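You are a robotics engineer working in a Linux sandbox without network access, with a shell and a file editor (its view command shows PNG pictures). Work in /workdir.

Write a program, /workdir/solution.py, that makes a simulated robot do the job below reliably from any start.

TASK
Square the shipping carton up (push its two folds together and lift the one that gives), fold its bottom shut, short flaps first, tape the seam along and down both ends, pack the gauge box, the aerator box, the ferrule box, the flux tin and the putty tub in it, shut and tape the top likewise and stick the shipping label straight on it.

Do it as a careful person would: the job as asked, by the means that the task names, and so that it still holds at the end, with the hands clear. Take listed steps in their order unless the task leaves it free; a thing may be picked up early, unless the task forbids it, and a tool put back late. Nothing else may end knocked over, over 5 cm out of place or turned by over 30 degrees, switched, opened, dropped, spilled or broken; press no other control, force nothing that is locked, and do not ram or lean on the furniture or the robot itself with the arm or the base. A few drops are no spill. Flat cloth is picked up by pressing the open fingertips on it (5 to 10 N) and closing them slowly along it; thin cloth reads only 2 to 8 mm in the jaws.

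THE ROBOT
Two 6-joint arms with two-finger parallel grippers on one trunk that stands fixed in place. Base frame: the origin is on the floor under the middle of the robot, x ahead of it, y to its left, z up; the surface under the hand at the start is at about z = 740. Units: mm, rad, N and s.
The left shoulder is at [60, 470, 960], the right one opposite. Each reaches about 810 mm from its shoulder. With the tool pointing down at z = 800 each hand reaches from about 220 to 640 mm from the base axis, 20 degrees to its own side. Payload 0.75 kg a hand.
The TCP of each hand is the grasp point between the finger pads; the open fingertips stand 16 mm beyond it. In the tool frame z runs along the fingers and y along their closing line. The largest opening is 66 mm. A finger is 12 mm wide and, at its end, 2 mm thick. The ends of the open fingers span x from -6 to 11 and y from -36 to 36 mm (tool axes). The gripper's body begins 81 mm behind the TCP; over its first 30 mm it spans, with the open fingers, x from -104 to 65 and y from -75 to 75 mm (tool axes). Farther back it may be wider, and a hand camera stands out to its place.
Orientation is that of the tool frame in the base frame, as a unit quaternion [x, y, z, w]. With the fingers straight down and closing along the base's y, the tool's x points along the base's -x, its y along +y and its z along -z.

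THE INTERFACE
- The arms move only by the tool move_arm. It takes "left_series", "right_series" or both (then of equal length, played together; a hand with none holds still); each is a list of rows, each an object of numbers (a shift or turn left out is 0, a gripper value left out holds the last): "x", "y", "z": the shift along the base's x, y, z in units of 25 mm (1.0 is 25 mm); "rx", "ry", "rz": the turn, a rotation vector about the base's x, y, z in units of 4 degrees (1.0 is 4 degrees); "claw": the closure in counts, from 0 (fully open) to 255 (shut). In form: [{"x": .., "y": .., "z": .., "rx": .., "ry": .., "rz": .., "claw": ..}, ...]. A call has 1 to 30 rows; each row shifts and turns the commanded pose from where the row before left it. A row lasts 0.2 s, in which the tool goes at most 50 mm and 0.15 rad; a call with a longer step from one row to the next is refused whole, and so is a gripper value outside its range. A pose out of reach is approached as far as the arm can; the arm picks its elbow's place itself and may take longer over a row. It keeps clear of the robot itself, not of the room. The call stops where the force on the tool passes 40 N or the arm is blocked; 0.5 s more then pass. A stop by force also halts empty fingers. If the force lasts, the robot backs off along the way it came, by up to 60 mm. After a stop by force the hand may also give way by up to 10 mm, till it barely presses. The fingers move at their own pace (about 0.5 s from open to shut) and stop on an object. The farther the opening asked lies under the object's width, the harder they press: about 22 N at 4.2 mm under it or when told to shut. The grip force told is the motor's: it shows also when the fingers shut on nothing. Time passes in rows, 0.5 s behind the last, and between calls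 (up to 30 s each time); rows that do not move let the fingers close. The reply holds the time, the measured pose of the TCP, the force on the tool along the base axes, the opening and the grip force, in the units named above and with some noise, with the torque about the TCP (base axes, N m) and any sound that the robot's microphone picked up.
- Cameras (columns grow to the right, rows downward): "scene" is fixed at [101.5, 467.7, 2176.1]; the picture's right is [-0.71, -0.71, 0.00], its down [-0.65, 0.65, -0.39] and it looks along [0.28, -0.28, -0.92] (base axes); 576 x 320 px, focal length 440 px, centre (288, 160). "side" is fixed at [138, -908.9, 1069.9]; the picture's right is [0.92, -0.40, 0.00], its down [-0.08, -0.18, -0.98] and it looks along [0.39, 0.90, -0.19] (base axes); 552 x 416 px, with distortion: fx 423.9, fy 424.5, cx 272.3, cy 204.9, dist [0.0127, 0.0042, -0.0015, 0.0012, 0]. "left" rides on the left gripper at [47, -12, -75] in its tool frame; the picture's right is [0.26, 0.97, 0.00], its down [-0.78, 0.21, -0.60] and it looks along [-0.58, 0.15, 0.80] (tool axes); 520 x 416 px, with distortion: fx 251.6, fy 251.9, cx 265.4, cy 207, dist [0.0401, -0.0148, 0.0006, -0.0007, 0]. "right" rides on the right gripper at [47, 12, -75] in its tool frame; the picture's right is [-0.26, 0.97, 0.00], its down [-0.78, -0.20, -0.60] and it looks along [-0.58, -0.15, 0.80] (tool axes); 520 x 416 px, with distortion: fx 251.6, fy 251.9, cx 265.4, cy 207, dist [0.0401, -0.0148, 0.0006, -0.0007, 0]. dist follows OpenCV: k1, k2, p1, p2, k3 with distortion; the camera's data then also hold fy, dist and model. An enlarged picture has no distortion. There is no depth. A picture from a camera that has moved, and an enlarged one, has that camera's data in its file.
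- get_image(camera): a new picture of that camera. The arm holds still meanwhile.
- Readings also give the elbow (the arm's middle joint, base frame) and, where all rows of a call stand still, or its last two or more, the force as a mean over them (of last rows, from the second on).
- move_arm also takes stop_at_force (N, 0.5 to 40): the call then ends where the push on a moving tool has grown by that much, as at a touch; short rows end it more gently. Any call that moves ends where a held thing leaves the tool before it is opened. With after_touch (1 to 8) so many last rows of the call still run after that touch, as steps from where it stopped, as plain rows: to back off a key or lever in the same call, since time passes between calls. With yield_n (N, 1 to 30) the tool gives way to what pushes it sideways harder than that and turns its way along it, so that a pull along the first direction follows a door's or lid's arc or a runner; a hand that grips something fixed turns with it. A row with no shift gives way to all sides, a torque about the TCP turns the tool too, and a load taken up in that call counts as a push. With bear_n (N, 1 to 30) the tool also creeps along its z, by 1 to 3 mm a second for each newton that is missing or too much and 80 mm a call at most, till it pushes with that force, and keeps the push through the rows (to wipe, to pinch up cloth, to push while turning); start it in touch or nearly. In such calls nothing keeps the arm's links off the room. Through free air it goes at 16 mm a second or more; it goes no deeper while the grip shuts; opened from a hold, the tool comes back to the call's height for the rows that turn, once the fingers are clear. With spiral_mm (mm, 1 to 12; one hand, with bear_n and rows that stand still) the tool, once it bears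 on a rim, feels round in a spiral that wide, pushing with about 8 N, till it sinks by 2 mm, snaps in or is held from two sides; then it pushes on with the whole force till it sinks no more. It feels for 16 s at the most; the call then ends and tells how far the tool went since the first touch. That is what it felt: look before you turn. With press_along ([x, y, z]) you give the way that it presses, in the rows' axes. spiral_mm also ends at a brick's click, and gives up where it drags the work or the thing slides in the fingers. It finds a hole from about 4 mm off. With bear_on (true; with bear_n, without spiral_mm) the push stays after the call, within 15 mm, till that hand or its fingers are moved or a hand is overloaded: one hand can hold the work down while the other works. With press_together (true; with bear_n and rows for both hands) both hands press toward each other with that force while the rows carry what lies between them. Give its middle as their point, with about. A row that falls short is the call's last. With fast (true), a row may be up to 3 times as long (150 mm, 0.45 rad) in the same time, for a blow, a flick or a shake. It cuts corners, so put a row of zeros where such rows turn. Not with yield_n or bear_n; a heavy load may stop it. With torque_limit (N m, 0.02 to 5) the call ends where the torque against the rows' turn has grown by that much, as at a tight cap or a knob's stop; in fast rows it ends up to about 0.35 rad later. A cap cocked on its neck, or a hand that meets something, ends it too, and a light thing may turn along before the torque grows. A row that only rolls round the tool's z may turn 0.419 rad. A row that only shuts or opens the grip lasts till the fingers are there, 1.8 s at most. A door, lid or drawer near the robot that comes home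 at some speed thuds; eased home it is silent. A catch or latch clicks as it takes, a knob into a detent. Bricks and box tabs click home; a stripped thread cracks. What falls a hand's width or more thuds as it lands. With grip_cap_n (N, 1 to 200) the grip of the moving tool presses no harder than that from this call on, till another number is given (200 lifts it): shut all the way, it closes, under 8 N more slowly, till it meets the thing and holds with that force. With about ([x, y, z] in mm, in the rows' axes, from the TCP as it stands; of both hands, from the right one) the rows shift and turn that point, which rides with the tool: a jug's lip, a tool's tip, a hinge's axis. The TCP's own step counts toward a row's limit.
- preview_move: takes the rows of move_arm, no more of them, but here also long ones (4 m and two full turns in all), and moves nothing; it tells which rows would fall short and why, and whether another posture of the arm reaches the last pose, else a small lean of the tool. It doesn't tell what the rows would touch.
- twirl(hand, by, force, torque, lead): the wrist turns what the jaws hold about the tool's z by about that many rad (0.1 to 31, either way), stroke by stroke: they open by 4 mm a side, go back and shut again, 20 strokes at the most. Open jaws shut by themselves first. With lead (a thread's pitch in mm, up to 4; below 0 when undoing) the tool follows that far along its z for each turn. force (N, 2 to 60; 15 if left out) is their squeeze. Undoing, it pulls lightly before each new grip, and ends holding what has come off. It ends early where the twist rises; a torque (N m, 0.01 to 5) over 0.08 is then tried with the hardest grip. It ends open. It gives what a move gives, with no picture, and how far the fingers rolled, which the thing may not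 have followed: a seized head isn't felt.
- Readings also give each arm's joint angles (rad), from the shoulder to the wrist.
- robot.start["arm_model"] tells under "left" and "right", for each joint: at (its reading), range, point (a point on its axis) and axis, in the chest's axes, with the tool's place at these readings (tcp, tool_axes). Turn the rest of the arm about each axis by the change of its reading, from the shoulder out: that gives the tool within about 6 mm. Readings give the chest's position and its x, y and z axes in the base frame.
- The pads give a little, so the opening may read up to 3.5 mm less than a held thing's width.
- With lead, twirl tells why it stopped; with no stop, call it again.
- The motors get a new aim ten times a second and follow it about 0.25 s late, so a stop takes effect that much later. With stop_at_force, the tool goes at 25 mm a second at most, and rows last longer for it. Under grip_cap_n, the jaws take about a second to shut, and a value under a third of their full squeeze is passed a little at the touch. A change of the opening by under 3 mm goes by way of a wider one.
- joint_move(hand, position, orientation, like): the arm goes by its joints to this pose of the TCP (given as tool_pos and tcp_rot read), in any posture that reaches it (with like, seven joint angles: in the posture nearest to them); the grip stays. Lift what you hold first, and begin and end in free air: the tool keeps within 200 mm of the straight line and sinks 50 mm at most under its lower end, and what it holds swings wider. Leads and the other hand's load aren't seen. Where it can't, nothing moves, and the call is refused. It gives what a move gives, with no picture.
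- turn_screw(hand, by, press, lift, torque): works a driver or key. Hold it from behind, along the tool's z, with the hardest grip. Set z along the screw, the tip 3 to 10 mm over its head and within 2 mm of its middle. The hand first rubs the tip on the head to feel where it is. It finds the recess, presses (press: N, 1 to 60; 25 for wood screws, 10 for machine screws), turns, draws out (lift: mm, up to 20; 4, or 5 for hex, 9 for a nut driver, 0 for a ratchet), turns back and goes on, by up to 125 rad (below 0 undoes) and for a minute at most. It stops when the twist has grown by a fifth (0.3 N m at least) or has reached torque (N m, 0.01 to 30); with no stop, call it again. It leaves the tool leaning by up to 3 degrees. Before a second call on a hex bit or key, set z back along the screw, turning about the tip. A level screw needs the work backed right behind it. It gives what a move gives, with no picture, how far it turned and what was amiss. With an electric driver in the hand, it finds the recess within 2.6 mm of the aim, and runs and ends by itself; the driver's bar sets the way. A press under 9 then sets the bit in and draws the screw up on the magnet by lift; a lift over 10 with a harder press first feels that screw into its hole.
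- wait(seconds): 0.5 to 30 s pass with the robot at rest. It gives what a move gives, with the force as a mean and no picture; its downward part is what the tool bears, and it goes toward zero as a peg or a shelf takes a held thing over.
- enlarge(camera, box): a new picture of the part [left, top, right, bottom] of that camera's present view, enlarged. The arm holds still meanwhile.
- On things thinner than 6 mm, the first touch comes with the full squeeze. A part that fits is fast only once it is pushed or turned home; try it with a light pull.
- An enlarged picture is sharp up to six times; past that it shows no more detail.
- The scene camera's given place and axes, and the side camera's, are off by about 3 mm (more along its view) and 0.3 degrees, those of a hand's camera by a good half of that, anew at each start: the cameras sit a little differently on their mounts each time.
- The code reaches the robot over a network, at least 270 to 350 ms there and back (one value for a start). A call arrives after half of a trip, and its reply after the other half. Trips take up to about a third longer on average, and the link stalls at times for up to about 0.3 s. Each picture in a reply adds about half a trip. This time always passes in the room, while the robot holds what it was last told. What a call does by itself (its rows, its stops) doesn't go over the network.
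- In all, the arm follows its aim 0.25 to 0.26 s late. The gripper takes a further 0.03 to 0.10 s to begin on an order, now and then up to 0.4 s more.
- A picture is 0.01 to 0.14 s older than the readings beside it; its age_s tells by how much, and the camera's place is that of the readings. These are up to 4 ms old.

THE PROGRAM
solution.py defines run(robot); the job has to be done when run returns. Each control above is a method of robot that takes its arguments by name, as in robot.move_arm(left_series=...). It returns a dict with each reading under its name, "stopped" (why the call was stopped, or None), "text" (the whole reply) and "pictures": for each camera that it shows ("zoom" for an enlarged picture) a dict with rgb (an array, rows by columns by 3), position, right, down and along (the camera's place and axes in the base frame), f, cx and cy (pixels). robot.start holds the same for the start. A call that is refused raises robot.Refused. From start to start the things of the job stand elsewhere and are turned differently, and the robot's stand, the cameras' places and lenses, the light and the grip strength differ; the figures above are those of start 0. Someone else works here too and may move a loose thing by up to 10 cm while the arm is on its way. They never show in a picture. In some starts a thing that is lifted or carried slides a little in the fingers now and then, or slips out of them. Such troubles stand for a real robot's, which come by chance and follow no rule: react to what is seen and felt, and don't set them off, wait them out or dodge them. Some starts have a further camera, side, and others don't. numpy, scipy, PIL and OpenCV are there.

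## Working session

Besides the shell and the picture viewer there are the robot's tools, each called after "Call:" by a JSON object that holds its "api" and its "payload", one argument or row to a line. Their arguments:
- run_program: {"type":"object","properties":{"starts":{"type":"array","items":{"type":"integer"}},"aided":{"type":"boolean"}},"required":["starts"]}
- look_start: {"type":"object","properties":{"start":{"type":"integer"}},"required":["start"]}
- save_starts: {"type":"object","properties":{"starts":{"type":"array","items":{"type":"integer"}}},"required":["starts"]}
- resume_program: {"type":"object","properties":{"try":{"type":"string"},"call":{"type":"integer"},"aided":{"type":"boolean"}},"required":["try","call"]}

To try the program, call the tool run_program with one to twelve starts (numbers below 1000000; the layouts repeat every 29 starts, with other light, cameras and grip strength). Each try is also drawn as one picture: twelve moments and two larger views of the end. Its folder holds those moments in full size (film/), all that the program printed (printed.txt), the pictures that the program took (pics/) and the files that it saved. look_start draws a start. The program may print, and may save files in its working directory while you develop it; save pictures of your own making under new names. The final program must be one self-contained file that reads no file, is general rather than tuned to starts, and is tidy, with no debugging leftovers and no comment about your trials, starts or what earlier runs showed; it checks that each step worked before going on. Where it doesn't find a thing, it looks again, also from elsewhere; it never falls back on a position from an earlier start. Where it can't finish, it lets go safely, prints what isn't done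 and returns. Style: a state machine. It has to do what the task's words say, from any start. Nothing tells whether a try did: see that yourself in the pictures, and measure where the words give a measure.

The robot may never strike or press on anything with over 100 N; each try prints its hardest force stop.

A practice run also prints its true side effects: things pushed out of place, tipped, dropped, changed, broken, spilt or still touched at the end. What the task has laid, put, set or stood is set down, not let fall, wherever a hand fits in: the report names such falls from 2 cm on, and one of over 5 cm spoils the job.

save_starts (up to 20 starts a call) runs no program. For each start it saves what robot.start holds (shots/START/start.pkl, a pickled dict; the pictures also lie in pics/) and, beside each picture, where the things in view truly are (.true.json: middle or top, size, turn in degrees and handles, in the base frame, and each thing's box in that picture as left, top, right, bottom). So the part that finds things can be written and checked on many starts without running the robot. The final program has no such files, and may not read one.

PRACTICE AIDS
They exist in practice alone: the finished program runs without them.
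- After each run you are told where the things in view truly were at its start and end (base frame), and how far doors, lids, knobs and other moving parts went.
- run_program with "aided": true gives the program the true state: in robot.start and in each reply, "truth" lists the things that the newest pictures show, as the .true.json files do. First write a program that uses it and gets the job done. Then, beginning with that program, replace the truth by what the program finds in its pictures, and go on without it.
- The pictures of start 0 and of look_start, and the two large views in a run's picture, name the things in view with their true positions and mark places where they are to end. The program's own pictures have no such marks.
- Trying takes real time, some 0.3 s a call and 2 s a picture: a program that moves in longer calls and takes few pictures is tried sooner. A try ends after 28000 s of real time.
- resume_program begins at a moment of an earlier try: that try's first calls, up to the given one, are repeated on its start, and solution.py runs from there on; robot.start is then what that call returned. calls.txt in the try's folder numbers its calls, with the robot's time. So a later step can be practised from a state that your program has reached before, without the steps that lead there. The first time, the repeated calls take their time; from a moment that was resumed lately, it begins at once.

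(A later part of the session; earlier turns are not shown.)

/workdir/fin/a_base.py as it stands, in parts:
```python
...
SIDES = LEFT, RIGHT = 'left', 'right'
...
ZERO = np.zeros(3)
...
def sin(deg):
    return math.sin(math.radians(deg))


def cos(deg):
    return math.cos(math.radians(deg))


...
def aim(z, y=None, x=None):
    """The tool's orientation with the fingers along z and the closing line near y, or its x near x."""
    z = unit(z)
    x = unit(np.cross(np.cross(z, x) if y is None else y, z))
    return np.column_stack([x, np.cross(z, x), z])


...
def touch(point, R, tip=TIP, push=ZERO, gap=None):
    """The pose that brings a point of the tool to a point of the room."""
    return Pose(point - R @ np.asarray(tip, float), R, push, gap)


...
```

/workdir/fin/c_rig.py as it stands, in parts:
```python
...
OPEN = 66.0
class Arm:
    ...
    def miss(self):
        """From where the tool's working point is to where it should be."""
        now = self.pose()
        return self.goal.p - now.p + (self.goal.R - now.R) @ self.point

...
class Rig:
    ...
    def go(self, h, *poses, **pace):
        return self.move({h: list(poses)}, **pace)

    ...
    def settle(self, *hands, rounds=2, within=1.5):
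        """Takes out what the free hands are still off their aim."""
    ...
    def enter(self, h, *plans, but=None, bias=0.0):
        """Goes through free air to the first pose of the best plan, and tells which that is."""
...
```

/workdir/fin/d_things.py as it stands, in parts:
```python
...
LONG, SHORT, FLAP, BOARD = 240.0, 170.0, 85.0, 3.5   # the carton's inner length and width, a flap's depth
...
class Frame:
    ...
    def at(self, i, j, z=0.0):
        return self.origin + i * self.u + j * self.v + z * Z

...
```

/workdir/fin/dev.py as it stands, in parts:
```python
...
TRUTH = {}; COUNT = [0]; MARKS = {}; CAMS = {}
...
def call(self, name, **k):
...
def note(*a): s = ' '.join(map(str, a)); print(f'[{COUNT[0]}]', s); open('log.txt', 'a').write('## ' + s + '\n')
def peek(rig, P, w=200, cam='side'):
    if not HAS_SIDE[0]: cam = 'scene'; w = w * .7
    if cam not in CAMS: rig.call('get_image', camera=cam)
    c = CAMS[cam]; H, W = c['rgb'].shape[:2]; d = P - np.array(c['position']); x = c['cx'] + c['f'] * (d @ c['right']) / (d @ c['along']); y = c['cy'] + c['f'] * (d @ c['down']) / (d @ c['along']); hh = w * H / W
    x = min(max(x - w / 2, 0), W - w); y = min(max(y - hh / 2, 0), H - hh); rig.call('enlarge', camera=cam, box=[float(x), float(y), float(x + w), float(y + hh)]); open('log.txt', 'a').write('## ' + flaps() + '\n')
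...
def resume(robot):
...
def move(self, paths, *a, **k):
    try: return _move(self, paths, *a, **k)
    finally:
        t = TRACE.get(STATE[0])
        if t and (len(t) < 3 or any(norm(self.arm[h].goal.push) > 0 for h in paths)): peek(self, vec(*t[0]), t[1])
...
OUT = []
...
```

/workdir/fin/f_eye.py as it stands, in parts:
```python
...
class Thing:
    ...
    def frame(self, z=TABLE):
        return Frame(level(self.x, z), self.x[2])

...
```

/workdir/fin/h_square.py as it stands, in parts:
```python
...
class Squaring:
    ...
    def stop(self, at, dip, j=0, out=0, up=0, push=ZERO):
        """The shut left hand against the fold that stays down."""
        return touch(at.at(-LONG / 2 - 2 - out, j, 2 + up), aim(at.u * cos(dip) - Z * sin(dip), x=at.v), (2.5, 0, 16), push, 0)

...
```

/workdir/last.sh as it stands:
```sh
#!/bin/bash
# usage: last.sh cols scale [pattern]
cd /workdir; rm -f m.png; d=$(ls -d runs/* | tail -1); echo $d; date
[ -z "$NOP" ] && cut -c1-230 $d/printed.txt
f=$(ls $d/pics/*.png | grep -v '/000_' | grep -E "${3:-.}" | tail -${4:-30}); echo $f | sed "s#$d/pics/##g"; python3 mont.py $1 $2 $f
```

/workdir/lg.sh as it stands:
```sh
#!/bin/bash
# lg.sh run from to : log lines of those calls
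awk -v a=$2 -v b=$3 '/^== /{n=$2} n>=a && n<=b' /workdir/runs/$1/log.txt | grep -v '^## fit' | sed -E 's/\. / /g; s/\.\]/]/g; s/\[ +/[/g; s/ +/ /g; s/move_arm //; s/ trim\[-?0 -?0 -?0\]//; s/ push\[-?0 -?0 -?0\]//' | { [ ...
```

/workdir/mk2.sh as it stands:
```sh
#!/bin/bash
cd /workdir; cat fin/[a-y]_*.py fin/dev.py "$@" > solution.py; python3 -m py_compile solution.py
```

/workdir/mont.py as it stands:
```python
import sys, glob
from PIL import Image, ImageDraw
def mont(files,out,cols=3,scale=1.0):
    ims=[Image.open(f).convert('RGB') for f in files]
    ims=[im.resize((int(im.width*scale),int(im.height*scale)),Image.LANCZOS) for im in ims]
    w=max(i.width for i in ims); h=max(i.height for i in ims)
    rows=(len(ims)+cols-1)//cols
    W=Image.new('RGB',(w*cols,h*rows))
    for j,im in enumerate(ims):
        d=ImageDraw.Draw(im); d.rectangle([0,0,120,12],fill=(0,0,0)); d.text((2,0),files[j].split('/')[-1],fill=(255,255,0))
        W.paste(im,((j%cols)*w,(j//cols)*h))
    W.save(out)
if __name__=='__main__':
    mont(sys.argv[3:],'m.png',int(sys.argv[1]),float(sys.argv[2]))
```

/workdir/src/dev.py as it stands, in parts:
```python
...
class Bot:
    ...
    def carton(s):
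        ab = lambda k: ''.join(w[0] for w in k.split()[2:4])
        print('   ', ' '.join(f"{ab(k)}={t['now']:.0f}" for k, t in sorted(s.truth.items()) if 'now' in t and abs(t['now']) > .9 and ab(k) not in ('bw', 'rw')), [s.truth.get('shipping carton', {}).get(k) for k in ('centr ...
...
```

```bash
cd /workdir && cat exp/sq2.py | head -80; ls runs | tail -8; ./lg.sh 051_start6 98 170 | cut -c1-330
```

```text
def theta(b): b.pic('scene'); b.carton(); return b.truth['shipping carton left wall']['now']
def spread(b, forces, top, hold, S=50):
    o, u, v = frame(b)
    RL = aim(-Z * sin(50) + u * cos(50), x=v)
    stop = lambda shift, F=(0, 0, 0), up=0: pt(o + (shift - 121) * u + (4 + up) * Z, RL, (5, 0, 16), F)
    def fold(th, r=170): return o + (120 + S) * u + 4 * Z + r * (u * cos(th) + Z * sin(th))
    RR = lambda el: aim(-Z * sin(el) - u * cos(el), x=u)
    push = lambda th, el, F=(0, 0, 0), out=0, r=170: pt(fold(th, r) + out * u + 4 * min(1, th / 40) * (u * sin(th) - Z * cos(th)), RR(el), (-4, 0, 10), F)
    b.enter('left', [up(stop(-10), 150), stop(0), stop(S)]); b.enter('right', [up(push(2, 60, out=15), 150), push(2, 60), push(2, 82), push(70, 45), push(100, 40)])
    b.path({'left': [stop(-10, up=20)], 'right': [up(push(2, 60, out=15), 20)]}, claw={'left': 255}); b.settle()
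    b.path({'left': [stop(-10, -2 * Z)], 'right': [up(push(2, 60, out=15), 1)]}, step=8, still=1)
    b.go('left', *stop(S, -2 * Z + 3 * u), step=10); b.go('left', *stop(S, -18 * Z + 10 * u), step=10, still=1)
    diag = lambda th, f: -f * unit((240 + 170 * cos(th)) * u + 170 * sin(th) * Z)
    for F in forces:
        b.path({'right': [push(2, 60, out=10), push(2, 60, -4 * u)]}, step=6, still=1)
        b.path({'right': [push(th, el, -f * F * u) for f, th, el in ((.7, 3, 62), (1, 4, 66), (1, 6, 72), (1, 8, 76), (.9, 12, 76))]}, step=5, turn=2, still=1); b.show(f'pushed{F}', ['right'])
        if theta(b) > 6: break
        b.go('right', *push(12, 76, out=15))
    A = [t for t in (18, 28, 38, 50, 62, 72, 80, 90, 100, 110) if t <= top]
    arc = lambda t: push(t, np.interp(t, [12, 38], [76, 45]), diag(t, np.interp(t, [18, 38, 70, 100], [6, 2, 3, 5])), r=np.interp(t, [30, 60], [170, 158]))
    b.path({'right': [arc(t) for t in A]}, step=10, still=1); b.show('arc', ['right']); b.zp('side', o + 45 * u + 70 * Z, 330); b.carton()
    if hold: b.call('wait', seconds=hold)
    b.path({'right': [push(t, 45, r=150) for t in np.linspace(top, 25, 6)[1:]] + [push(22, 45, r=190)], 'left': [stop(S, -4 * Z)]}, step=12)
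    b.path({'right': [up(push(22, 45, r=190), 120)], 'left': [stop(S - 15, up=20), stop(S - 40, up=150)]}); theta(b)
def flap(h, A, M, th, be, s=110, r=62, back=0, tool=None, tau=None):
    u, v, k = M.T; d = u * cos(th) + k * sin(th); n = (k * cos(th) - u * sin(th)) * SIGN[h]; tb = be if tool is None else tool
    fl = -1 if h == 'right' and tau is None else 1; tau = (17 if h == 'right' else 0) if tau is None else tau
    R = aim((v * cos(tb) - n * sin(tb)) * cos(tau) - d * sin(tau), x=-d * fl)
    return (A + (h == 'right') * 233 * u + s * d + 1.75 * n - 47.5 * v + r * (n * sin(be) - v * cos(be)) - back * R[:, 2], R)
def stand(b, C1, a1, over=138):
    th = b.truth['shipping carton left wall']['now']; o, u, v = frame(b); A = o - 116.5 * u + 3.5 * Z; M = np.column_stack([u, v, Z])
    look = lambda P, w=330: (b.zp('side', P, w), b.carton())
    da = math.degrees(math.atan2(np.cross(u, vec(cos(a1), sin(a1), 0))[2], u @ vec(cos(a1), sin(a1), 0)))
    def turned(h, k, th=None, lift=0, back=0):
        th = np.interp(k, [.3, .6, 1], [t1, max(t1, 70), 90]) if th is None else th
        N = rot(Z, da * k - max(0, th - 90) * .9) @ rot(u, -90 * k) @ M; c = (o + 81.5 * u * cos(t1)) * (1 - k) + C1 * k; c[2] = TABLE + lift + 136 * sin(90 * k) + 85 * cos(90 * k) * sin(th)
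        return flap(h, c - 116.5 * N[:, 0] - 81.5 * (N[:, 0] * cos(th) + N[:, 2] * sin(th)), N, th, 15 + 5 * k if h == 'left' else 15 - 5 * k, back=back)
    tilt = np.interp(th, [20, 60], [35, 15]); t1 = max(th, 62)
    first = lambda back: flap('left', A, M, th, 0, r=78, back=back, tool=tilt)
    rest = lambda h: [turned(h, k, lift=15) for k in (0, .3, .6, 1)] + [turned(h, 1, over, 15)]
    b.enter('left', [up(first(50), 100), first(50), first(0), flap('left', A, M, t1, 15)] + rest('left'))
    b.go('left', *first(45), claw={'left': 70}); b.settle(['left']); b.go('left', *first(0), step=8, still=1); b.show('in', ['left']); look(o - 100 * v + 50 * Z, 200)
    b.go('left', *flap('left', A, M, th, tilt * .6, tool=tilt, r=68), step=8); b.claw('left', 255); b.show('shut', ['left'])
    b.path({'left': [flap('left', A, M, t, np.interp(t, [th, t1 + .1], [tilt, 15]), r=66) for t in np.linspace(th, t1, 5)]}, step=12, still=1); b.show('raised', ['left']); look(o + 50 * Z)
    second = lambda back: flap('right', A, M, t1, 0, r=62, back=back, tool=15)
    b.enter('right', [up(second(70), 80), second(70), second(0)] + rest('right'))
    b.go('right', *second(60), claw={'right': 0}); b.settle(['right']); b.go('right', *second(0), step=10); b.go('right', *flap('right', A, M, t1, 15), claw={'right': 255}, step=5, still=2); b.show('both'); look(o + 50 * Z)
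    both = lambda *a, **k: {h: [turned(h, *a, **k)] for h in SIDES}
    b.path({h: [turned(h, k, lift=15) for k in (0, .15, .3, .5)] for h in SIDES}, step=15, turn=5); b.show('half'); look(C1 + 140 * Z)
    b.path({h: [turned(h, k, lift=15) for k in (.7, .85, 1)] for h in SIDES}, step=15, turn=5); b.show('hang'); look(C1 + 140 * Z)
    b.path({h: [turned(h, 1, t, 15) for t in np.linspace(90, over, 5)] for h in SIDES}, step=15, turn=5, still=2); b.show('over'); theta(b)
    b.path({h: [turned(h, 1, t, 15) for t in np.linspace(over, 90, 5)] for h in SIDES}, step=15, turn=5)
    b.path(both(1, lift=-2), step=5, still=1); b.path(both(1, lift=-2), claw={h: 100 for h in SIDES}, still=2); b.path(both(1, back=50), step=15); look(C1 + 140 * Z); b.mark('upright')

def place(b, C1, a1):
    C, u, v = box(b); th = b.truth['shipping carton left wall']['now']; da = math.degrees(math.atan2(np.cross(u, vec(cos(a1), sin(a1), 0))[2], u @ vec(cos(a1), sin(a1), 0)))
    def at(h, k, be, lift=0, back=0):
        uu = rot(Z, da * k) @ u; N = np.column_stack([uu, -Z, np.cross(Z, uu)]); t = th + (90 - th) * k; c = C + k * (C1 - C) * vec(1, 1, 0) + lift * Z
        return flap(h, c - 116.5 * uu - 81.5 * (uu * cos(t) + N[:, 2] * sin(t)), N, t, be, s=81.5, back=back, tau=-10)
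    b.path({h: [(vec(330, SIGN[h] * 280, 1080), b.goal[h][1])] for h in SIDES})
    for h in SIDES: b.enter(h, [(vec(330, SIGN[h] * 280, 1080), at(h, 0, 15)[1]), at(h, 0, 15, back=75), at(h, 0, 15), at(h, 1, 20)]); b.go(h, *at(h, 0, 15, back=75))
    b.path({h: [at(h, 0, 12, back=45)] for h in SIDES}, claw={h: 0 for h in SIDES}); b.settle(); b.path({h: [at(h, 0, 12)] for h in SIDES}, step=10); b.path({h: [at(h, 0, 12)] for h in SIDES}, claw={h: 255 for h in SIDES}, still=3); b.show('regrip')
    b.path({h: [at(h, 0, 15, 12), at(h, 1, 20, 12), at(h, 1, 20, -2)] for h in SIDES}, step=12, turn=4, still=1); b.path({h: [at(h, 1, 20, -2)] for h in SIDES}, claw={h: 50 for h in SIDES}, still=2)
    b.path({h: [at(h, 1, 20, back=50)] for h in SIDES}, step=15); b.zp('side', C1 + 140 * Z, 300); b.carton(); b.mark('placed')
046_start15
047_start0
047_start15
047_start6
048_start6
049_start6
050_start6
051_start6

99 wait t198.4 |## MARK square@99
100 30 l t205.3 | l p[398 236 898] miss[55 -16 -64] r66 F[-7 2 0] w49.0
101 9 l t208.0 | l p[452 220 840] miss[-0 0 -6] r1 F[-6 2 2] w49.0
102 3 l t209.9 | l p[455 220 839] miss[-3 0 -5] r1 F[-5 0 0] w0.0
103 15 r t213.8 | r p[434 -218 843] miss[0 -1 -13] r1 F[-8 -2 1] w66.0
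104 enlarge scene |## spot carton True [433.5 85.6 -90.4 3.2] true [425.0, 85.0, 742.0] -90.0
105 4 lr t216.1 | l p[431 220 763] miss[1 -2 -6] r1 F[3 1 2] w0.0 | r p[431 -221 775] miss[1 -0 -12] r1 F[1 1 3] w66.0
106 2 lr t217.5 | l p[431 217 755] miss[1 1 2] r2 trim[1 -2 -6] F[-4 2 4] w0.0 | r p[430 -223 759] miss[2 1 3] r2 trim[1 -0 -12] F[-5 -2 4] w66.0
107 2 lr t218.7 | l p[432 217 756] miss[0 1 1] r2 trim[2 -1 -4] F[-3 1 -0] w0.0 | r p[436 -221 763] miss[-4 -1 -1] r2 trim[3 1 -10] F[-6 -2 0] w66.0
108 6 l t220.8 | l p[432 204 743] miss[-0 2 -1] r2 trim[2 -1 -4] F[-5 4 4] push[-0 -2 -2] w0.0
109 get_image side
110 enlarge side |## lw=2 [[425.0, 85.0, 742.0], -90.0, 0]
111 4 l t223.6 | l p[433 202 742] miss[-1 4 0] r2 trim[2 -1 -4] F[-3 7 18] push[-0 -8 -18] w0.0
112 enlarge side |## lw=2 [[425.0, 85.0, 742.0], -90.0, 0]
113 8 r t226.6 | r p[441 -211 746] miss[-10 5 -4] r1 trim[3 1 -10] F[-7 -12 5] push[0 4 0] w66.0
114 enlarge side |## lw=2 [[425.0, 85.0, 742.0], -90.0, 0]
115 10 r t230.1 | r p[437 -211 760] miss[-5 4 1] r2 trim[3 1 -10] F[-1 -14 -5] push[0 9 0] w66.0
116 enlarge side |## lw=2 [[425.0, 85.0, 742.0], -90.0, 0]
117 2 r t231.9 | r p[437 -210 770] miss[-5 5 2] r2 trim[3 1 -10] F[-1 -15 -5] push[0 9 -1] w66.0
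118 enlarge side |## lw=2 [[425.0, 85.0, 742.0], -90.0, 0]
119 2 r t233.8 | r p[436 -207 785] miss[-4 8 1] r2 trim[-0 4 -8] F[8 -12 -3] push[0 8 -1] w66.0
120 enlarge side |## lw=2 [[425.0, 85.0, 742.0], -90.0, 0]
121 2 r t235.7 | r p[437 -204 797] miss[-5 15 4] r2 trim[-2 8 -8] F[6 -17 -2] push[0 8 -1] w66.0
122 enlarge side |## lw=2 [[425.0, 85.0, 742.0], -90.0, 0]
123 3 r t237.8 | r p[443 -196 816] miss[-11 21 3] r2 trim[-6 17 -5] F[5 -27 2] push[0 7 -2] w66.0
124 enlarge side |## lw=2 [[425.0, 85.0, 742.0], -90.0, 0]
125 3 r t239.9 | r p[449 -188 828] miss[-17 34 8] r6 trim[-11 28 -3] F[2 -2 -1] push[0 6 -2] w66.0 | !! stopped in row 3 (right hand): the arm was blocked; the commanded pose is now the measured one
126 1 l t241.1 | l p[431 208 740] miss[1 -1 2] r1 F[8 -1 -0] push[-0 -8 -18] w0.0
127 enlarge side |## lw=19 [[425.0, 85.0, 742.0], -90.0, 0]
128 5 r t243.6 | r p[437 -162 838] miss[-5 7 -2] r1 F[6 -8 1] push[0 6 -2] w65.9
129 enlarge side |## lw=40 [[425.0, 89.0, 742.0], -92.0, 0]
130 3 r t245.7 | r p[439 -133 864] miss[-7 2 -12] r2 trim[-3 4 -1] F[-3 -12 6] push[0 5 -2] w66.0
131 enlarge side |## lw=52 [[427.0, 93.0, 742.0], -92.0, 0]
132 4 r t247.9 | r p[421 -87 862] miss[11 -12 5] r1 trim[-7 6 -9] F[-7 -7 2] push[0 5 -2] w66.0
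133 enlarge side |## lw=39 [[429.0, 96.0, 772.0], -91.0, 15]
134 3 r t249.9 | r p[426 -67 874] miss[6 -4 3] r1 trim[-1 -1 -5] F[-7 -6 -0] push[0 5 -3] w66.0
135 enlarge side |## lw=36 [[431.0, 99.0, 782.0], -90.0, 20]
136 3 r t252.0 | r p[429 -41 879] miss[4 -1 2] r1 trim[3 -4 -4] F[-7 -6 1] push[0 4 -3] w66.0
137 enlarge side |## lw=40 [[432.0, 101.0, 789.0], -89.0, 23]
138 3 r t253.9 | r p[438 -20 881] miss[-5 7 -2] r1 trim[6 -5 -2] F[-8 -13 5] push[0 4 -3] w66.0
139 enlarge side |## lw=38 [[434.0, 105.0, 798.0], -88.0, 28]
140 3 r t256.2 | r p[459 -18 872] miss[-25 34 -1] r3 trim[2 -1 -3] F[3 2 -1] push[0 4 -4] w65.9 | !! stopped in row 3 (right hand): the force on the tool passed its limit at 40 N (the readings are from after the stop); the commanded pose is now the measured one
141 2 l t257.4 | l p[437 218 740] miss[-5 -12 2] r1 F[-9 22 24] push[-0 -8 -18] w0.0
142 enlarge side |## bb=-1 lw=41 rb=3 [[444.0, 108.0, 793.0], -85.0, 25]
143 5 r t259.8 | r p[466 -15 883] miss[-33 30 -12] r3 F[-6 -29 12] push[0 4 -4] w66.0
144 enlarge side |## bb=-2 lw=38 rb=4 [[446.0, 111.0, 800.0], -84.0, 28]
145 wait t273.1
146 17 rl t277.5 | l p[432 206 741] miss[-1 2 1] r1 F[-4 2 1] push[-0 -0 -4] w0.0 | r p[436 -125 855] miss[-4 -5 -4] r2 trim[3 1 -10] F[8 5 -4] w66.0
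147 enlarge side |## bb=-1 lw=29 rb=1 [[434.0, 88.0, 772.0], -89.0, 14]
148 6 rl t280.2 | l p[436 252 896] miss[-4 6 -4] r1 F[0 1 -6] w0.0 | r p[437 -185 988] miss[-5 -6 -6] r2 trim[3 1 -10] F[-0 0 -5] w66.0
149 enlarge scene |## spot carton True [442 107.2 -90.7 11.8] true [434.0, 108.0, 742.0] -90.0 |## TROUBLE square the carton has not opened bb=-1 lw=8 [[434.0, 108.0, 742.0], -90.0, 0] |## 
```

```bash
cd /workdir && ./lg.sh 047_start15 117 150 | cut -c1-260; ./lg.sh 047_start0 142 175 | cut -c1-260; grep -n -i "pushed\|arc" runs/016_start15/printed.txt | head
```

```text
117 wait t248.2 |## MARK square@117
118 28 l t253.5 | l p[574 220 1025] miss[-98 -96 -195] r56 F[-6 4 -2] w49.3 | !! left hand out of reach, approached as far as the arm can: row 18 (row 18: the arm can't take that pose from this posture; short by 15.0 mm and 0.07 rad)
119 joint_move t257.3 | l p[477 126 833] miss[97 94 191] r55 F[-7 4 2] w49.3
120 1 l t258.4 | l p[477 126 833] miss[-2 -2 -4] r1 F[-8 5 2] w49.3
121 17 r t262.7 | r p[489 -312 841] miss[-0 1 -12] r1 F[-8 0 1] w66.0
122 enlarge scene |## spot carton True [487 -8 -87.5 3.6] true [488.0, -7.0, 742.0] -87.0
123 4 lr t265.0 | l p[481 125 760] miss[-2 -1 -3] r0 F[-6 3 4] w49.3 | r p[502 -312 776] miss[-1 -1 -13] r2 F[-8 0 2] w66.0
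124 2 lr t266.3 | l p[482 124 760] miss[-3 -0 -3] r1 trim[-2 -1 -3] F[1 4 8] w49.2 | r p[504 -314 764] miss[-3 1 -1] r1 trim[-1 -1 -13] F[-2 1 3] w66.0
125 2 lr t267.6 | l p[482 125 760] miss[-4 -1 -3] r2 trim[-6 -1 -6] F[7 -0 8] w48.3 | r p[496 -315 757] miss[5 2 5] r2 trim[-4 -0 -15] F[6 -1 0] w66.0
126 6 l t269.4 | l p[482 124 761] miss[-3 -11 -19] r2 trim[-6 -1 -6] F[3 -2 2] push[0 -2 -2] w51.0 | !! stopped in row 5 (left hand): the force on the tool passed its limit at 43 N (the readings are from after the stop); the commanded pose is now the measured 

142 wait t300.2 |## MARK square@142
143 30 l t307.1 | l p[418 219 917] miss[70 -31 -81] r76 F[-5 1 0] w0.1
144 11 l t310.1 | l p[490 188 844] miss[-3 0 -7] r1 F[-8 1 2] w0.1
145 16 r t314.2 | r p[474 -246 848] miss[1 -2 -10] r1 F[-7 -1 2] w66.0
146 enlarge scene |## spot carton True [479.2 57.2 -91.6 3.3] true [472.0, 58.0, 742.0] -91.0
147 4 lr t316.6 | l p[482 190 762] miss[-2 -1 -5] r1 F[0 -0 3] w0.1 | r p[470 -250 773] miss[1 2 -11] r2 F[1 -0 2] w66.0
148 2 lr t317.9 | l p[481 191 756] miss[-1 -1 1] r1 trim[-2 -1 -5] F[2 1 2] w0.1 | r p[472 -249 762] miss[-1 1 1] r2 trim[1 2 -11] F[-5 -2 3] w66.0
149 2 l t319.1 | l p[479 188 756] miss[1 1 1] r1 trim[-3 -2 -5] F[3 0 0] w0.1
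150 6 l t321.1 | l p[476 172 741] miss[4 6 1] r1 trim[-3 -2 -5] F[-6 2 4] push[-0 -2 -2] w0.1
151 4 l t322.8 | l p[475 172 740] miss[4 7 2] r2 trim[-3 -2 -5] F[-5 10 21] push[-0 -8 -18] w0.1
152 8 r t325.2 | r p[483 -243 748] miss[-12 10 -6] r1 trim[1 2 -11] F[-8 -14 9] push[0 4 0] w65.9
153 13 r t328.7 | r p[477 -237 771] miss[-6 5 1] r2 trim[1 2 -11] F[1 -12 -5] push[0 8 0] w66.0
154 30 r t335.5 | r p[504 -38 901] miss[-27 32 -16] r2 trim[1 2 -11] F[-9 -25 15] push[0 4 -3] w66.0
155 2 r t336.7 | r p[513 -36 905] miss[-36 30 -20] r3 trim[1 2 -11] F[-8 -28 18] push[0 4 -3] w65.8
156 wait t349.6
157 17 rl t353.8 | l p[481 177 740] miss[-1 3 2] r1 trim[-3 -2 -5] F[0 2 7] push[-0 -0 -4] w0.1 | r p[474 -162 860] miss[-0 -1 1] r2 trim[1 2 -11] F[8 4 -4] w66.0
158 6 rl t355.9 | l p[482 228 893] miss[-0 1 -1] r1 trim[-3 -2 -5] F[-1 -0 -4] w0.1 | r p[470 -221 993] miss[2 -2 -2] r2 trim[1 2 -11] F[1 1 -4] w66.0
159 enlarge scene |## spot carton True [478.1 61.5 -90.9 17.9] true [472.0, 62.0, 742.0] -90.0 |## TROUBLE square the carton has not opened lw=15 [[472.0, 62.0, 742.0], -90.0, 0] |## 
3:[10] pushed9 r p[ 507. -351.  783.] e[ 1. -1. -4.] r[ 1.  3. -1.] F[ -1. -10.  -6.] T[-0. -0. -0.] w66.0
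5:[12] arc r p[ 507. -215.  920.] e[ 8.  3. 17.] r[2. 1. 0.] F[-4. -5.  9.] T[0.1 0.4 0.2] w65.9
```

```bash
cd /workdir && for r in 011 012 013 014 015 016; do for d in runs/${r}_*; do echo $d; grep -A2 -i "pushed" $d/printed.txt | cut -c1-220 | head -12; done; done; ls runs/051_start6/pics | tr '\n' ' '
```

```text
runs/011_start15
runs/011_start18
runs/011_start7
runs/012_start15
runs/012_start18
runs/012_start7
runs/013_start15
[10] pushed r p[ 506. -356.  764.] e[0. 0. 0.] r[0. 0. 0.] F[ 0. -0.  1.] T[-0.2 -0.  -0. ] w66.0
[11] arc r p[ 505. -279.  894.] e[ 3. -9. -5.] r[ 0.  1. -1.] F[-1. -6. -2.] T[-0.2  0.   0.3] w66.0
    lw=56 [[492.0, -52.0, 742.0], -87.0, 0]
runs/013_start18
[10] pushed r p[ 428. -337.  787.] e[-1. -4. -1.] r[ 1.  3. -0.] F[ -4. -22.  -4.] T[-0.2 -0.1  0.3] w65.7
[11] arc r p[ 441. -257.  903.] e[ 4. -3.  4.] r[1. 2. 0.] F[-2. -6.  4.] T[0.1 0.4 0.1] w65.9
    lw=64 [[457.0, -44.0, 742.0], -96.0, 0]
runs/014_start15
runs/015_start15
runs/016_start15
[10] pushed9 r p[ 507. -351.  783.] e[ 1. -1. -4.] r[ 1.  3. -1.] F[ -1. -10.  -6.] T[-0. -0. -0.] w66.0
    lw=9 [[487.0, -57.0, 742.0], -87.0, 0]
[12] arc r p[ 507. -215.  920.] e[ 8.  3. 17.] r[2. 1. 0.] F[-4. -5.  9.] T[0.1 0.4 0.2] w65.9
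runs/016_start18
[10] pushed6 r p[ 428. -340.  785.] e[-1. -7. -2.] r[ 0.  3. -0.] F[ -2. -12.  -5.] T[-0.1 -0.2  0.1] w65.9
    lw=9 [[456.0, -45.0, 742.0], -96.0, 0]
[13] arc r p[ 457. -141.  893.] e[  6. -21.  -5.] r[-1.  1.  1.] F[-17. -27.  14.] T[-0.1  0.1  0.7] w65.9
runs/016_start7
[10] pushed13 r p[ 463. -269.  789.] e[-12.  39.   2.] r[2. 3. 3.] F[-1.  0. -5.] T[ 0.1 -0.1  0. ] w66.0
    lw=2 [[475.0, 22.0, 742.0], -91.0, 0]
[14] pushed16 r p[ 458. -258.  789.] e[-17.  50.   2.] r[3. 3. 3.] F[ 0.  0. -5.] T[ 0.  -0.1  0. ] w66.3
    lw=2 [[475.0, 21.0, 742.0], -91.0, 0]
[17] arc r p[ 471. -166.  900.] e[-4. 10. -3.] r[0. 2. 2.] F[-7. -4.  2.] T[0.1 0.  0.1] w66.3
132_zoom.json 132_zoom.png 138_side.json 138_side.png 139_zoom.json 139_zoom.png 141_zoom.json 141_zoom.png 143_zoom.json 143_zoom.png 146_zoom.json 146_zoom.png 148_zoom.json 148_zoom.png 150_zoom.json 150_zoom.png 152_zoom.json 152_zoom.png 154_zoom.json 154_zoom.png 157_zoom.json 157_zoom.png 160_zoom.json 160_zoom.png 162_zoom.json 162_zoom.png 164_zoom.json 164_zoom.png 166_zoom.json 166_zoom.png 168_zoom.json 168_zoom.png 170_zoom.json 170_zoom.png 174_zoom.json 174_zoom.png 176_zoom.json 176_zoom.png 180_zoom.json 180_zoom.png 182_zoom.json 182_zoom.png 
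```

```bash
cd /workdir && cat > exp/o1.py <<'E'
def th(rig, tag):
    rig.call('get_image', camera='scene'); a = rig.arm[RIGHT]; r = rig.call('wait', seconds=.5); t = TRUTH['shipping carton left wall']['now']
    OUT.append(f"{tag}:{t:.1f} m{a.miss()[1]:.0f},{a.miss()[2]:.0f} F{r['right_contact_force'][1]:.0f}"); return t
def run(robot):
    job, state = resume(robot); HAS_SIDE[0] = True
    s, rig = job.squaring, job.rig; at = s.carton.frame()
    def fork(dip, out=0, up=0, push=ZERO, deep=6):
        toward = lambda a: at.u * cos(a) + Z * sin(a)
        return touch(at.at(LONG / 2 + SHORT + out, 0, 9.5 + up) - deep * toward(dip + 19), aim(-toward(dip), x=at.u), (-4, 0, 16), push, OPEN)
    try:
        rig.enter(LEFT, [s.stop(at, 50, out=10, up=90), s.stop(at, 50)])
        rig.enter(RIGHT, [fork(60, 15, 90), fork(60), fork(88), fork(88, -170, 170)])
        rig.move({LEFT: s.stop(at, 50, out=10, up=15), RIGHT: fork(60, 15, 20)}, step=20); rig.settle(*SIDES)
        rig.go(LEFT, s.stop(at, 50, out=10, push=-2 * Z), s.stop(at, 50, out=-1, push=2 * at.u - 2 * Z), step=6)
        rig.go(LEFT, s.stop(at, 50, out=-1, push=8 * at.u - 18 * Z), step=10, still=1); th(rig, 'rest')
        peek(rig, at.at(-120, 0, 5), 60)
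        for dip in (45, 88, 70):
            rig.go(RIGHT, fork(dip, 15, 20), step=10); rig.settle(RIGHT)
            rig.go(RIGHT, fork(dip, 10, -2), fork(dip, 0, -2, -1 * at.u), step=5, still=1); th(rig, f'\ndip{dip} touch')
            rig.go(RIGHT, fork(dip, 0, 25, -1 * at.u), step=5, still=1); th(rig, 'lift'); peek(rig, at.at(200, 0, 25), 150)
            for F in (3, 6, 9, 12, 15):
                rig.go(RIGHT, fork(dip, 0, 25, -F * at.u), step=5, still=1)
                if th(rig, F) > 6.5: break
            peek(rig, at.at(200, 0, 25), 150)
            rig.go(RIGHT, fork(dip, 0, 25, -2 * at.u), fork(dip, 0, 0, -1 * at.u), fork(dip, 15, 0), step=8); th(rig, 'back')
    finally: note('; '.join(OUT))
E
./mk2.sh exp/o1.py
```

```text
(no output)
```

Call:
{"api": "resume_program", "payload": {
  "try": "047_start6",
  "call": 98,
  "aided": true
}}

```text
start 6: the program crashed; ended at 197 s after 0 calls; force stops 0; side effects: none; picture: runs/052_start6/film.png
truly, at the start (base frame, mm): shipping carton middle [425.0, 85.0, 742.0], turned -90.0 degrees; gauge box middle [303.0, 319.0, 758.0], turned -156.0 degrees; shipping carton inside top [380.0, 85.0, 828.0], turned -90.0 degrees; aerator box middle [304.0, 497.0, 755.0], turned 56.0 degrees; ferrule box middle [638.0, 124.0, 754.0], turned -123.0 degrees; flux tin middle [430.0, 446.0, 752.0], turned 71.0 degrees; putty tub middle [513.0, 296.0, 759.0], turned 10.0 degrees; shipping label middle [645.0, -275.0, 815.0], turned -90.0 degrees; shipping carton back bottom flap middle [331.0, -85.0, 752.0], turned to 0.0 degrees (shut 90.0, open 0.0); shipping carton front bottom flap middle [331.0, 85.0, 742.0], turned to 0.0 degrees (shut 90.0, open 0.0); shipping carton left bottom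 flap middle [335.0, 120.0, 749.0], turned to 0.0 degrees (shut 90.0, open 0.0); shipping carton right bottom flap middle [335.0, -120.0, 745.0], turned to -0.0 degrees (shut 90.0, open 0.0); shipping carton back wall middle [425.0, -85.0, 752.0], turned to 178.0 degrees (shut 90.0, open 0.0); shipping carton left wall middle [425.0, 120.0, 749.0], turned to 2.0 degrees (shut 90.0, open 0.0); shipping carton right wall middle [425.0, -120.0, 745.0], turned to 2.0 degrees (shut 90.0, open 0.0); shipping carton back top flap middle [519.0, -85.0, 752.0], turned to 0.0 degrees (shut 90.0, open 0.0)
truly, at the end (base frame, mm): gauge box middle [303.0, 319.0, 758.0], turned -156.0 degrees; shipping carton inside top [380.0, 85.0, 828.0], turned -90.0 degrees; aerator box middle [304.0, 497.0, 755.0], turned 56.0 degrees; ferrule box middle [347.0, 425.0, 754.0], turned -91.0 degrees; flux tin middle [430.0, 446.0, 752.0], turned 71.0 degrees; putty tub middle [513.0, 296.0, 759.0], turned 10.0 degrees; shipping label middle [645.0, -275.0, 815.0], turned -90.0 degrees; red tape gun middle [444.0, -391.0, 769.0], turned 10.0 degrees; shipping carton left bottom flap middle [335.0, 120.0, 749.0], turned to 0.0 degrees (shut 90.0, open 0.0); shipping carton right bottom flap middle [335.0, -120.0, 745.0], turned to -0.0 degrees (shut 90.0, open 0.0); shipping carton front bottom flap middle [331.0, 85.0, 742.0], turned to 0.0 degrees (shut 90.0, open 0.0); shipping carton back bottom flap middle [331.0, -85.0, 752.0], turned to 0.0 degrees (shut 90.0, open 0.0); shipping carton left wall middle [425.0, 120.0, 749.0], turned to 2.0 degrees (shut 90.0, open 0.0); shipping carton right wall middle [425.0, -120.0, 745.0], turned to 2.0 degrees (shut 90.0, open 0.0)
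truly, parts that move: shipping carton back bottom flap turns from 90 (shut) to 0 (open) degrees: 0 at the start, 0 to 0 on the way, 0 at the end; shipping carton front bottom flap turns from 90 (shut) to 0 (open) degrees: 0 at the start, 0 to 0 on the way, 0 at the end; shipping carton left bottom flap turns from 90 (shut) to 0 (open) degrees: 0 at the start, 0 to 0 on the way, 0 at the end; shipping carton right bottom flap turns from 90 (shut) to 0 (open) degrees: -0 at the start, -0 to -0 on the way, -0 at the end; shipping carton back wall turns from 90 (shut) to 0 (open) degrees: 178 at the start, 178 to 178 on the way, 178 at the end; shipping carton left wall turns from 90 (shut) to 0 (open) degrees: 2 at the start, 2 to 2 on the way, 2 at the end; shipping carton right wall turns from 90 (shut) to 0 (open) degrees: 2 at the start, 2 to 2 on the way, 2 at the end; shipping carton back top flap turns from 90 (shut) to 0 (open) degrees: 0 at the start, 0 to 0 on the way, 0 at the end
Traceback (most recent call last):
  File "solution.py", line 2037, in run
    job, state = resume(robot); HAS_SIDE[0] = True
                 ~~~~~~^^^^^^^
  File "solution.py", line 1997, in resume
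    job, n, T = pickle.loads(pickle.load(open(f.replace('log.txt', 'marks.pkl'), 'rb'))[m[2]])
                ~~~~~~~~~~~~^^^^^^^^^^^^^^^^^^^^^^^^^^^^^^^^^^^^^^^^^^^^^^^^^^^^^^^^^^^^^^^^^^
AttributeError: Can't get attribute 'Job' on <module '_sol'>
```

```bash
cd /workdir && head -3 exp/full.py; sed -i '1i register()' exp/o1.py; ./mk2.sh exp/o1.py
```

```text
register()
watch('survey','calibrate','clear','slide','square','stand','place','fold','tape','turn','splay','pack','carry','label')
TRACE['square'] = (430, -20, 820), 300, 'push'
```

Call:
{"api": "resume_program", "payload": {
  "try": "047_start6",
  "call": 98,
  "aided": true
}}

```text
start 6: the program ran to its end; ended at 311 s after 84 calls; force stops 0; side effects: sold carton is still touched; picture: runs/053_start6/film.png
truly, at the start (base frame, mm): shipping carton middle [425.0, 85.0, 742.0], turned -90.0 degrees; gauge box middle [303.0, 319.0, 758.0], turned -156.0 degrees; shipping carton inside top [380.0, 85.0, 828.0], turned -90.0 degrees; aerator box middle [304.0, 497.0, 755.0], turned 56.0 degrees; ferrule box middle [638.0, 124.0, 754.0], turned -123.0 degrees; flux tin middle [430.0, 446.0, 752.0], turned 71.0 degrees; putty tub middle [513.0, 296.0, 759.0], turned 10.0 degrees; shipping label middle [645.0, -275.0, 815.0], turned -90.0 degrees; shipping carton back bottom flap middle [331.0, -85.0, 752.0], turned to 0.0 degrees (shut 90.0, open 0.0); shipping carton front bottom flap middle [331.0, 85.0, 742.0], turned to 0.0 degrees (shut 90.0, open 0.0); shipping carton left bottom flap middle [335.0, 120.0, 749.0], turned to 0.0 degrees (shut 90.0, open 0.0); shipping carton right bottom flap middle [335.0, -120.0, 745.0], turned to -0.0 degrees (shut 90.0,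 open 0.0); shipping carton back wall middle [425.0, -85.0, 752.0], turned to 178.0 degrees (shut 90.0, open 0.0); shipping carton left wall middle [425.0, 120.0, 749.0], turned to 2.0 degrees (shut 90.0, open 0.0); shipping carton right wall middle [425.0, -120.0, 745.0], turned to 2.0 degrees (shut 90.0, open 0.0); shipping carton back top flap middle [519.0, -85.0, 752.0], turned to 0.0 degrees (shut 90.0, open 0.0)
truly, at the end (base frame, mm): gauge box middle [303.0, 319.0, 758.0], turned -156.0 degrees; shipping carton inside top [365.0, 79.0, 830.0], turned -92.0 degrees; aerator box middle [304.0, 497.0, 755.0], turned 56.0 degrees; ferrule box middle [347.0, 425.0, 754.0], turned -91.0 degrees; flux tin middle [430.0, 446.0, 752.0], turned 71.0 degrees; putty tub middle [513.0, 296.0, 759.0], turned 10.0 degrees; shipping label middle [645.0, -275.0, 815.0], turned -90.0 degrees; shipping carton left wall middle [411.0, 114.0, 751.0], turned to 2.0 degrees (shut 90.0, open 0.0); shipping carton right wall middle [404.0, -126.0, 743.0], turned to 2.0 degrees (shut 90.0, open 0.0); shipping carton right top flap middle [494.0, -128.0, 744.0], turned to 0.2 degrees (shut 90.0, open 0.0); shipping carton left top flap middle [501.0, 112.0, 751.0], turned to 0.0 degrees (shut 90.0, open 0.0); shipping carton left bottom flap middle [321.0, 117.0, 751.0], turned to 0.0 degrees (shut 90.0, open 0.0); shipping carton back wall middle [405.0, -91.0, 751.0], turned to 178.0 degrees (shut 90.0, open 0.0); shipping carton back top flap middle [499.0, -93.0, 751.0], turned to 0.0 degrees (shut 90.0, open 0.0); shipping carton right bottom flap middle [314.0, -123.0, 743.0], turned to 0.0 degrees (shut 90.0, open 0.0); shipping carton front top flap middle [504.0, 76.0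, 744.0], turned to 0.3 degrees (shut 90.0, open 0.0)
truly, parts that move: shipping carton back bottom flap turns from 90 (shut) to 0 (open) degrees: 0 at the start, 0 to 0 on the way, 0 at the end; shipping carton front bottom flap turns from 90 (shut) to 0 (open) degrees: 0 at the start, 0 to 0 on the way, 0 at the end; shipping carton left bottom flap turns from 90 (shut) to 0 (open) degrees: 0 at the start, 0 to 0 on the way, 0 at the end; shipping carton right bottom flap turns from 90 (shut) to 0 (open) degrees: -0 at the start, -0 to -0 on the way, 0 at the end; shipping carton back wall turns from 90 (shut) to 0 (open) degrees: 178 at the start, 169.9 to 178 on the way, 178 at the end; shipping carton left wall turns from 90 (shut) to 0 (open) degrees: 2 at the start, 2 to 10.1 on the way, 2 at the end; shipping carton right wall turns from 90 (shut) to 0 (open) degrees: 2 at the start, 2 to 10.1 on the way, 2 at the end; shipping carton back top flap turns from 90 (shut) to 0 (open) degrees: 0 at the start, 0 to 0 on the way, 0 at the end
[98] resumed 047_start6 square@98 0.9
[182] rest:2.0 m-1,-1 F-0; 
dip45 touch:2.0 m8,-8 F-11; lift:2.0 m8,2 F-4; 3:2.0 m8,2 F-6; 6:2.0 m7,2 F-9; 9:7.9 m5,0 F-12; back:2.0 m-4,-6 F3; 
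dip88 touch:2.0 m9,-0 F-11; lift:2.0 m8,3 F-4; 3:2.0 m8,2 F-9; 6:2.0 m8,2 F-11; 9:2.0 m7,1 F-14; 12:2.0 m6,1 F-16; 15:2.0 m4,0 F-19; back:2.0 m-0,2 F4; 
dip70 touch:2.0 m7,-4 F-11; lift:2.0 m4,-0 F-3; 3:2.0 m4,-1 F-6; 6:2.0 m4,-1 F-8; 9:10.1 m3,-2 F-12; back:2.0 m-4,-3 F4
```

```bash
cd /workdir && NOP=1 ./last.sh 3 0.9 zoom 7
```

```text
runs/053_start6
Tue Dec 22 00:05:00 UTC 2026
140_zoom.png 149_zoom.png 159_zoom.png 170_zoom.png 186_zoom.png 198_zoom.png 208_zoom.png
```

View /workdir/m.png

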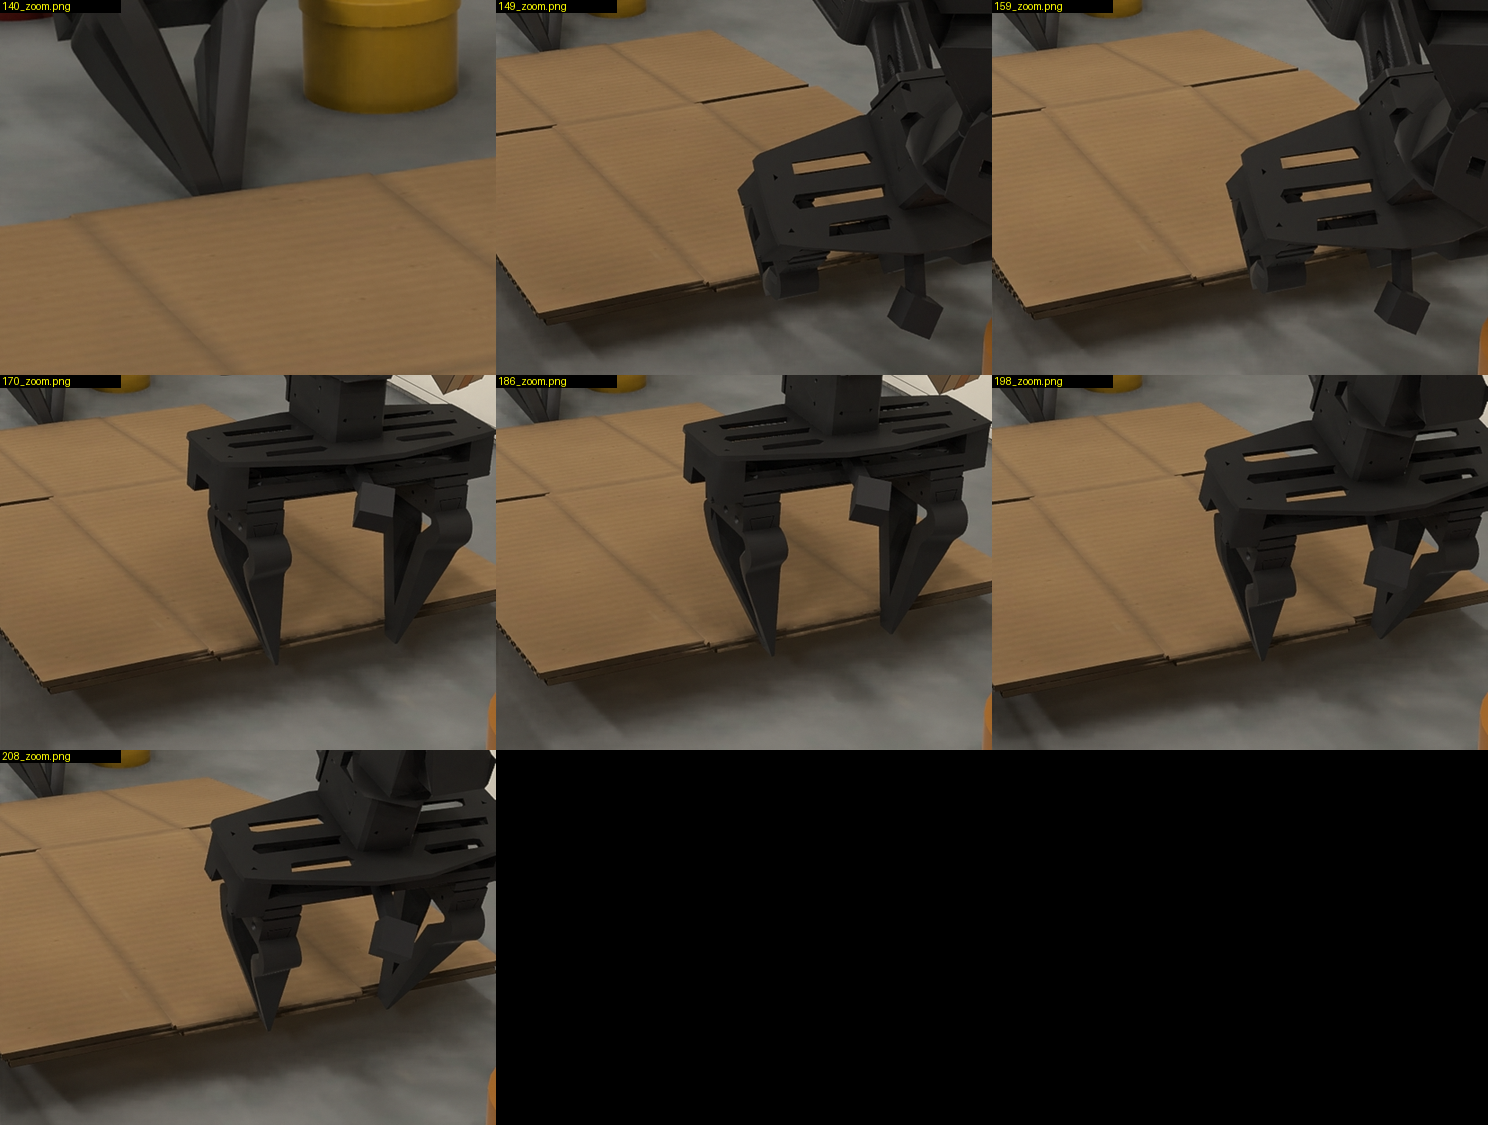

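```bash
cd /workdir && cat dry2.py
```

```text
"""Kinematic dry run of the job on a layout: python3 dry2.py start [-v]"""
from vl import *
import types,traceback
def dry(S,verbose=False):
    st=pickle.load(open(f'shots/{S}/start.pkl','rb')); T=truth(S); LOG={}; now=['']
    class Rob:
        start=st; Refused=KeyError; t=0; n=0
        def __init__(s): s.r=dict(st,stopped=None,text=''); s.pose={h:Pose(np.array(st[h+'_tool_pos']),Rotation.from_quat(st[h+'_tcp_rot']).as_matrix()) for h in SIDES}; s.q={h:np.array(st[h+'_joint angles'])[[0,1,3,4,5,6]] for h in SIDES}
        def put(s,h,pose,q=None):
            s.pose[h]=pose; q=posture_near(h,pose,s.q[h] if q is None else q); sw=np.abs(q-s.q[h]).max(); s.q[h]=q
            s.r[h+'_tool_pos']=pose.p; s.r[h+'_tcp_rot']=Rotation.from_matrix(pose.R).as_quat(); s.r[h+'_joint angles']=np.insert(q,2,0)
            L=LOG.setdefault(now[0],{}); upd=lambda k,v:L.__setitem__(k,min(L.get(k,999),v))
            upd('lim'+h[0],min((q-Q_MIN).min(),(Q_MAX-q).min(),q[2]-.35)); upd('swing'+h[0],.6-sw); a=job.rig.arm[h]; b=arm_balls(h,q,a.gap,a.held)
            upd('arms',clearance(b,[],arm_balls(OTHER[h],s.q[OTHER[h]],job.rig.arm[OTHER[h]].gap,job.rig.arm[OTHER[h]].held)))
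            for n,boxes in job.rig.room.items():
                if n not in('lane','carton') and not(n in ITEMS and now[0] in('clear','pack')): upd(h[0]+':'+n[:5],clearance(b[6:] if n in('table','gun','label') else b,boxes))
        def move_arm(s,**k):
            s.n+=1; s.t+=.9
            for i in range(len(next(iter(k.values())))):
                s.t+=.2
                for h in SIDES:
                    if h+'_series' in k:
                        w=k[h+'_series'][i]; s.put(h,Pose(s.pose[h].p+25*vec(*[w.get(a,0) for a in 'xyz']),spin(np.radians([4*w.get('r'+a,0) for a in 'xyz']))@s.pose[h].R))
            return dict(s.r)
        def joint_move(s,hand,position,orientation,like): print('JUMP',now[0]); s.put(hand,Pose(np.array(position),Rotation.from_quat(orientation).as_matrix()),np.array(like)[[0,1,3,4,5,6]]); return dict(s.r)
        def wait(s,seconds): s.t+=seconds; return dict(s.r)
    Arm.command=lambda self,pose:(setattr(self,'q',posture_near(self.side,pose,self.q)),Pose(pose.p,pose.R))[1]
    rob=Rob(); job=Job(rob); eye=job.eye; Rig.holds=lambda *a:True; Rig.nudge=lambda *a:None
    P=Picture(st['pictures']['scene']); P.develop(*eye.table[SCENE]); sb=eye.things['signboard']; sb.x=eye.match(P,sb,250,sb.turns).x
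    for n,t in eye.things.items():
        k=T.get({'carton':'shipping carton','label':'shipping label'}.get(n,n))
        if k: t.x[:3]=*k['centre'][:2],wrap(k['yaw']+90,180) if n=='label' else k['yaw']
        elif n=='gun':
            f=eye.match(P,t,200,[10]); t.x[:]=f.x if f else {1:(405,-574,10),14:(405,-524,10)}.get(S,(405,-524,10))
        elif n in ITEMS: print('no',n)
        t.found=True; eye.enter_up(n)
    eye.calibrate=lambda h:None
    eye.look=lambda *a:None; eye.spot=lambda n,*a:(eye.enter_up(n),True)[1]; eye.adjust=lambda *a:None
    def held(axes,grip): R=axes@rot(Y,12); return R@(ROLLER-grip+vec(8,0,0)),R
    eye.held_gun=held; moved=[]; _f=job.packing.fetch; job.packing.fetch=lambda n:(_f(n),moved.append(n[:2]+str(job.packing.place(n).origin[:2].round().astype(int).tolist())))
    state='survey'; out=[]; _t=job.rig.travel
    def travel(h,q,gap=None):
        if q[4]<0: out.append('neg'+h[0]+now[0])
        _t(h,q,gap)
    job.rig.travel=travel
    try:
        for _ in range(60):
            now[0]=state+('2' if job.rim==RIM_ON_BOTTOM and state in('fold','tape') else '')
            if state=='square': out.append('site%s'%job.carton.x[:3].round().astype(int).tolist())
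            state=getattr(job,state)()
            if not state: break
    except Trouble as e: out.append(f'TROUBLE {now[0]}: {e}')
    except Exception: traceback.print_exc()
    bad=[f"{s}({' '.join(f'{k}={v:.2f}' if k[:3] in('lim','swi') else f'{k}={v:.0f}' for k,v in L.items() if v<(0 if k[:3] in('lim','swi') else 3) and not(k[2:]=='table' and s in('clear','tape','tape2','pack')))})" for s,L in LOG.items()]
    print(S,f't{rob.t:.0f}',*moved,*out,'|',*[b for b in bad if '()' not in b],flush=True)
    return job
if __name__=='__main__':
    for S in sys.argv[1:]: dry(int(S))
```

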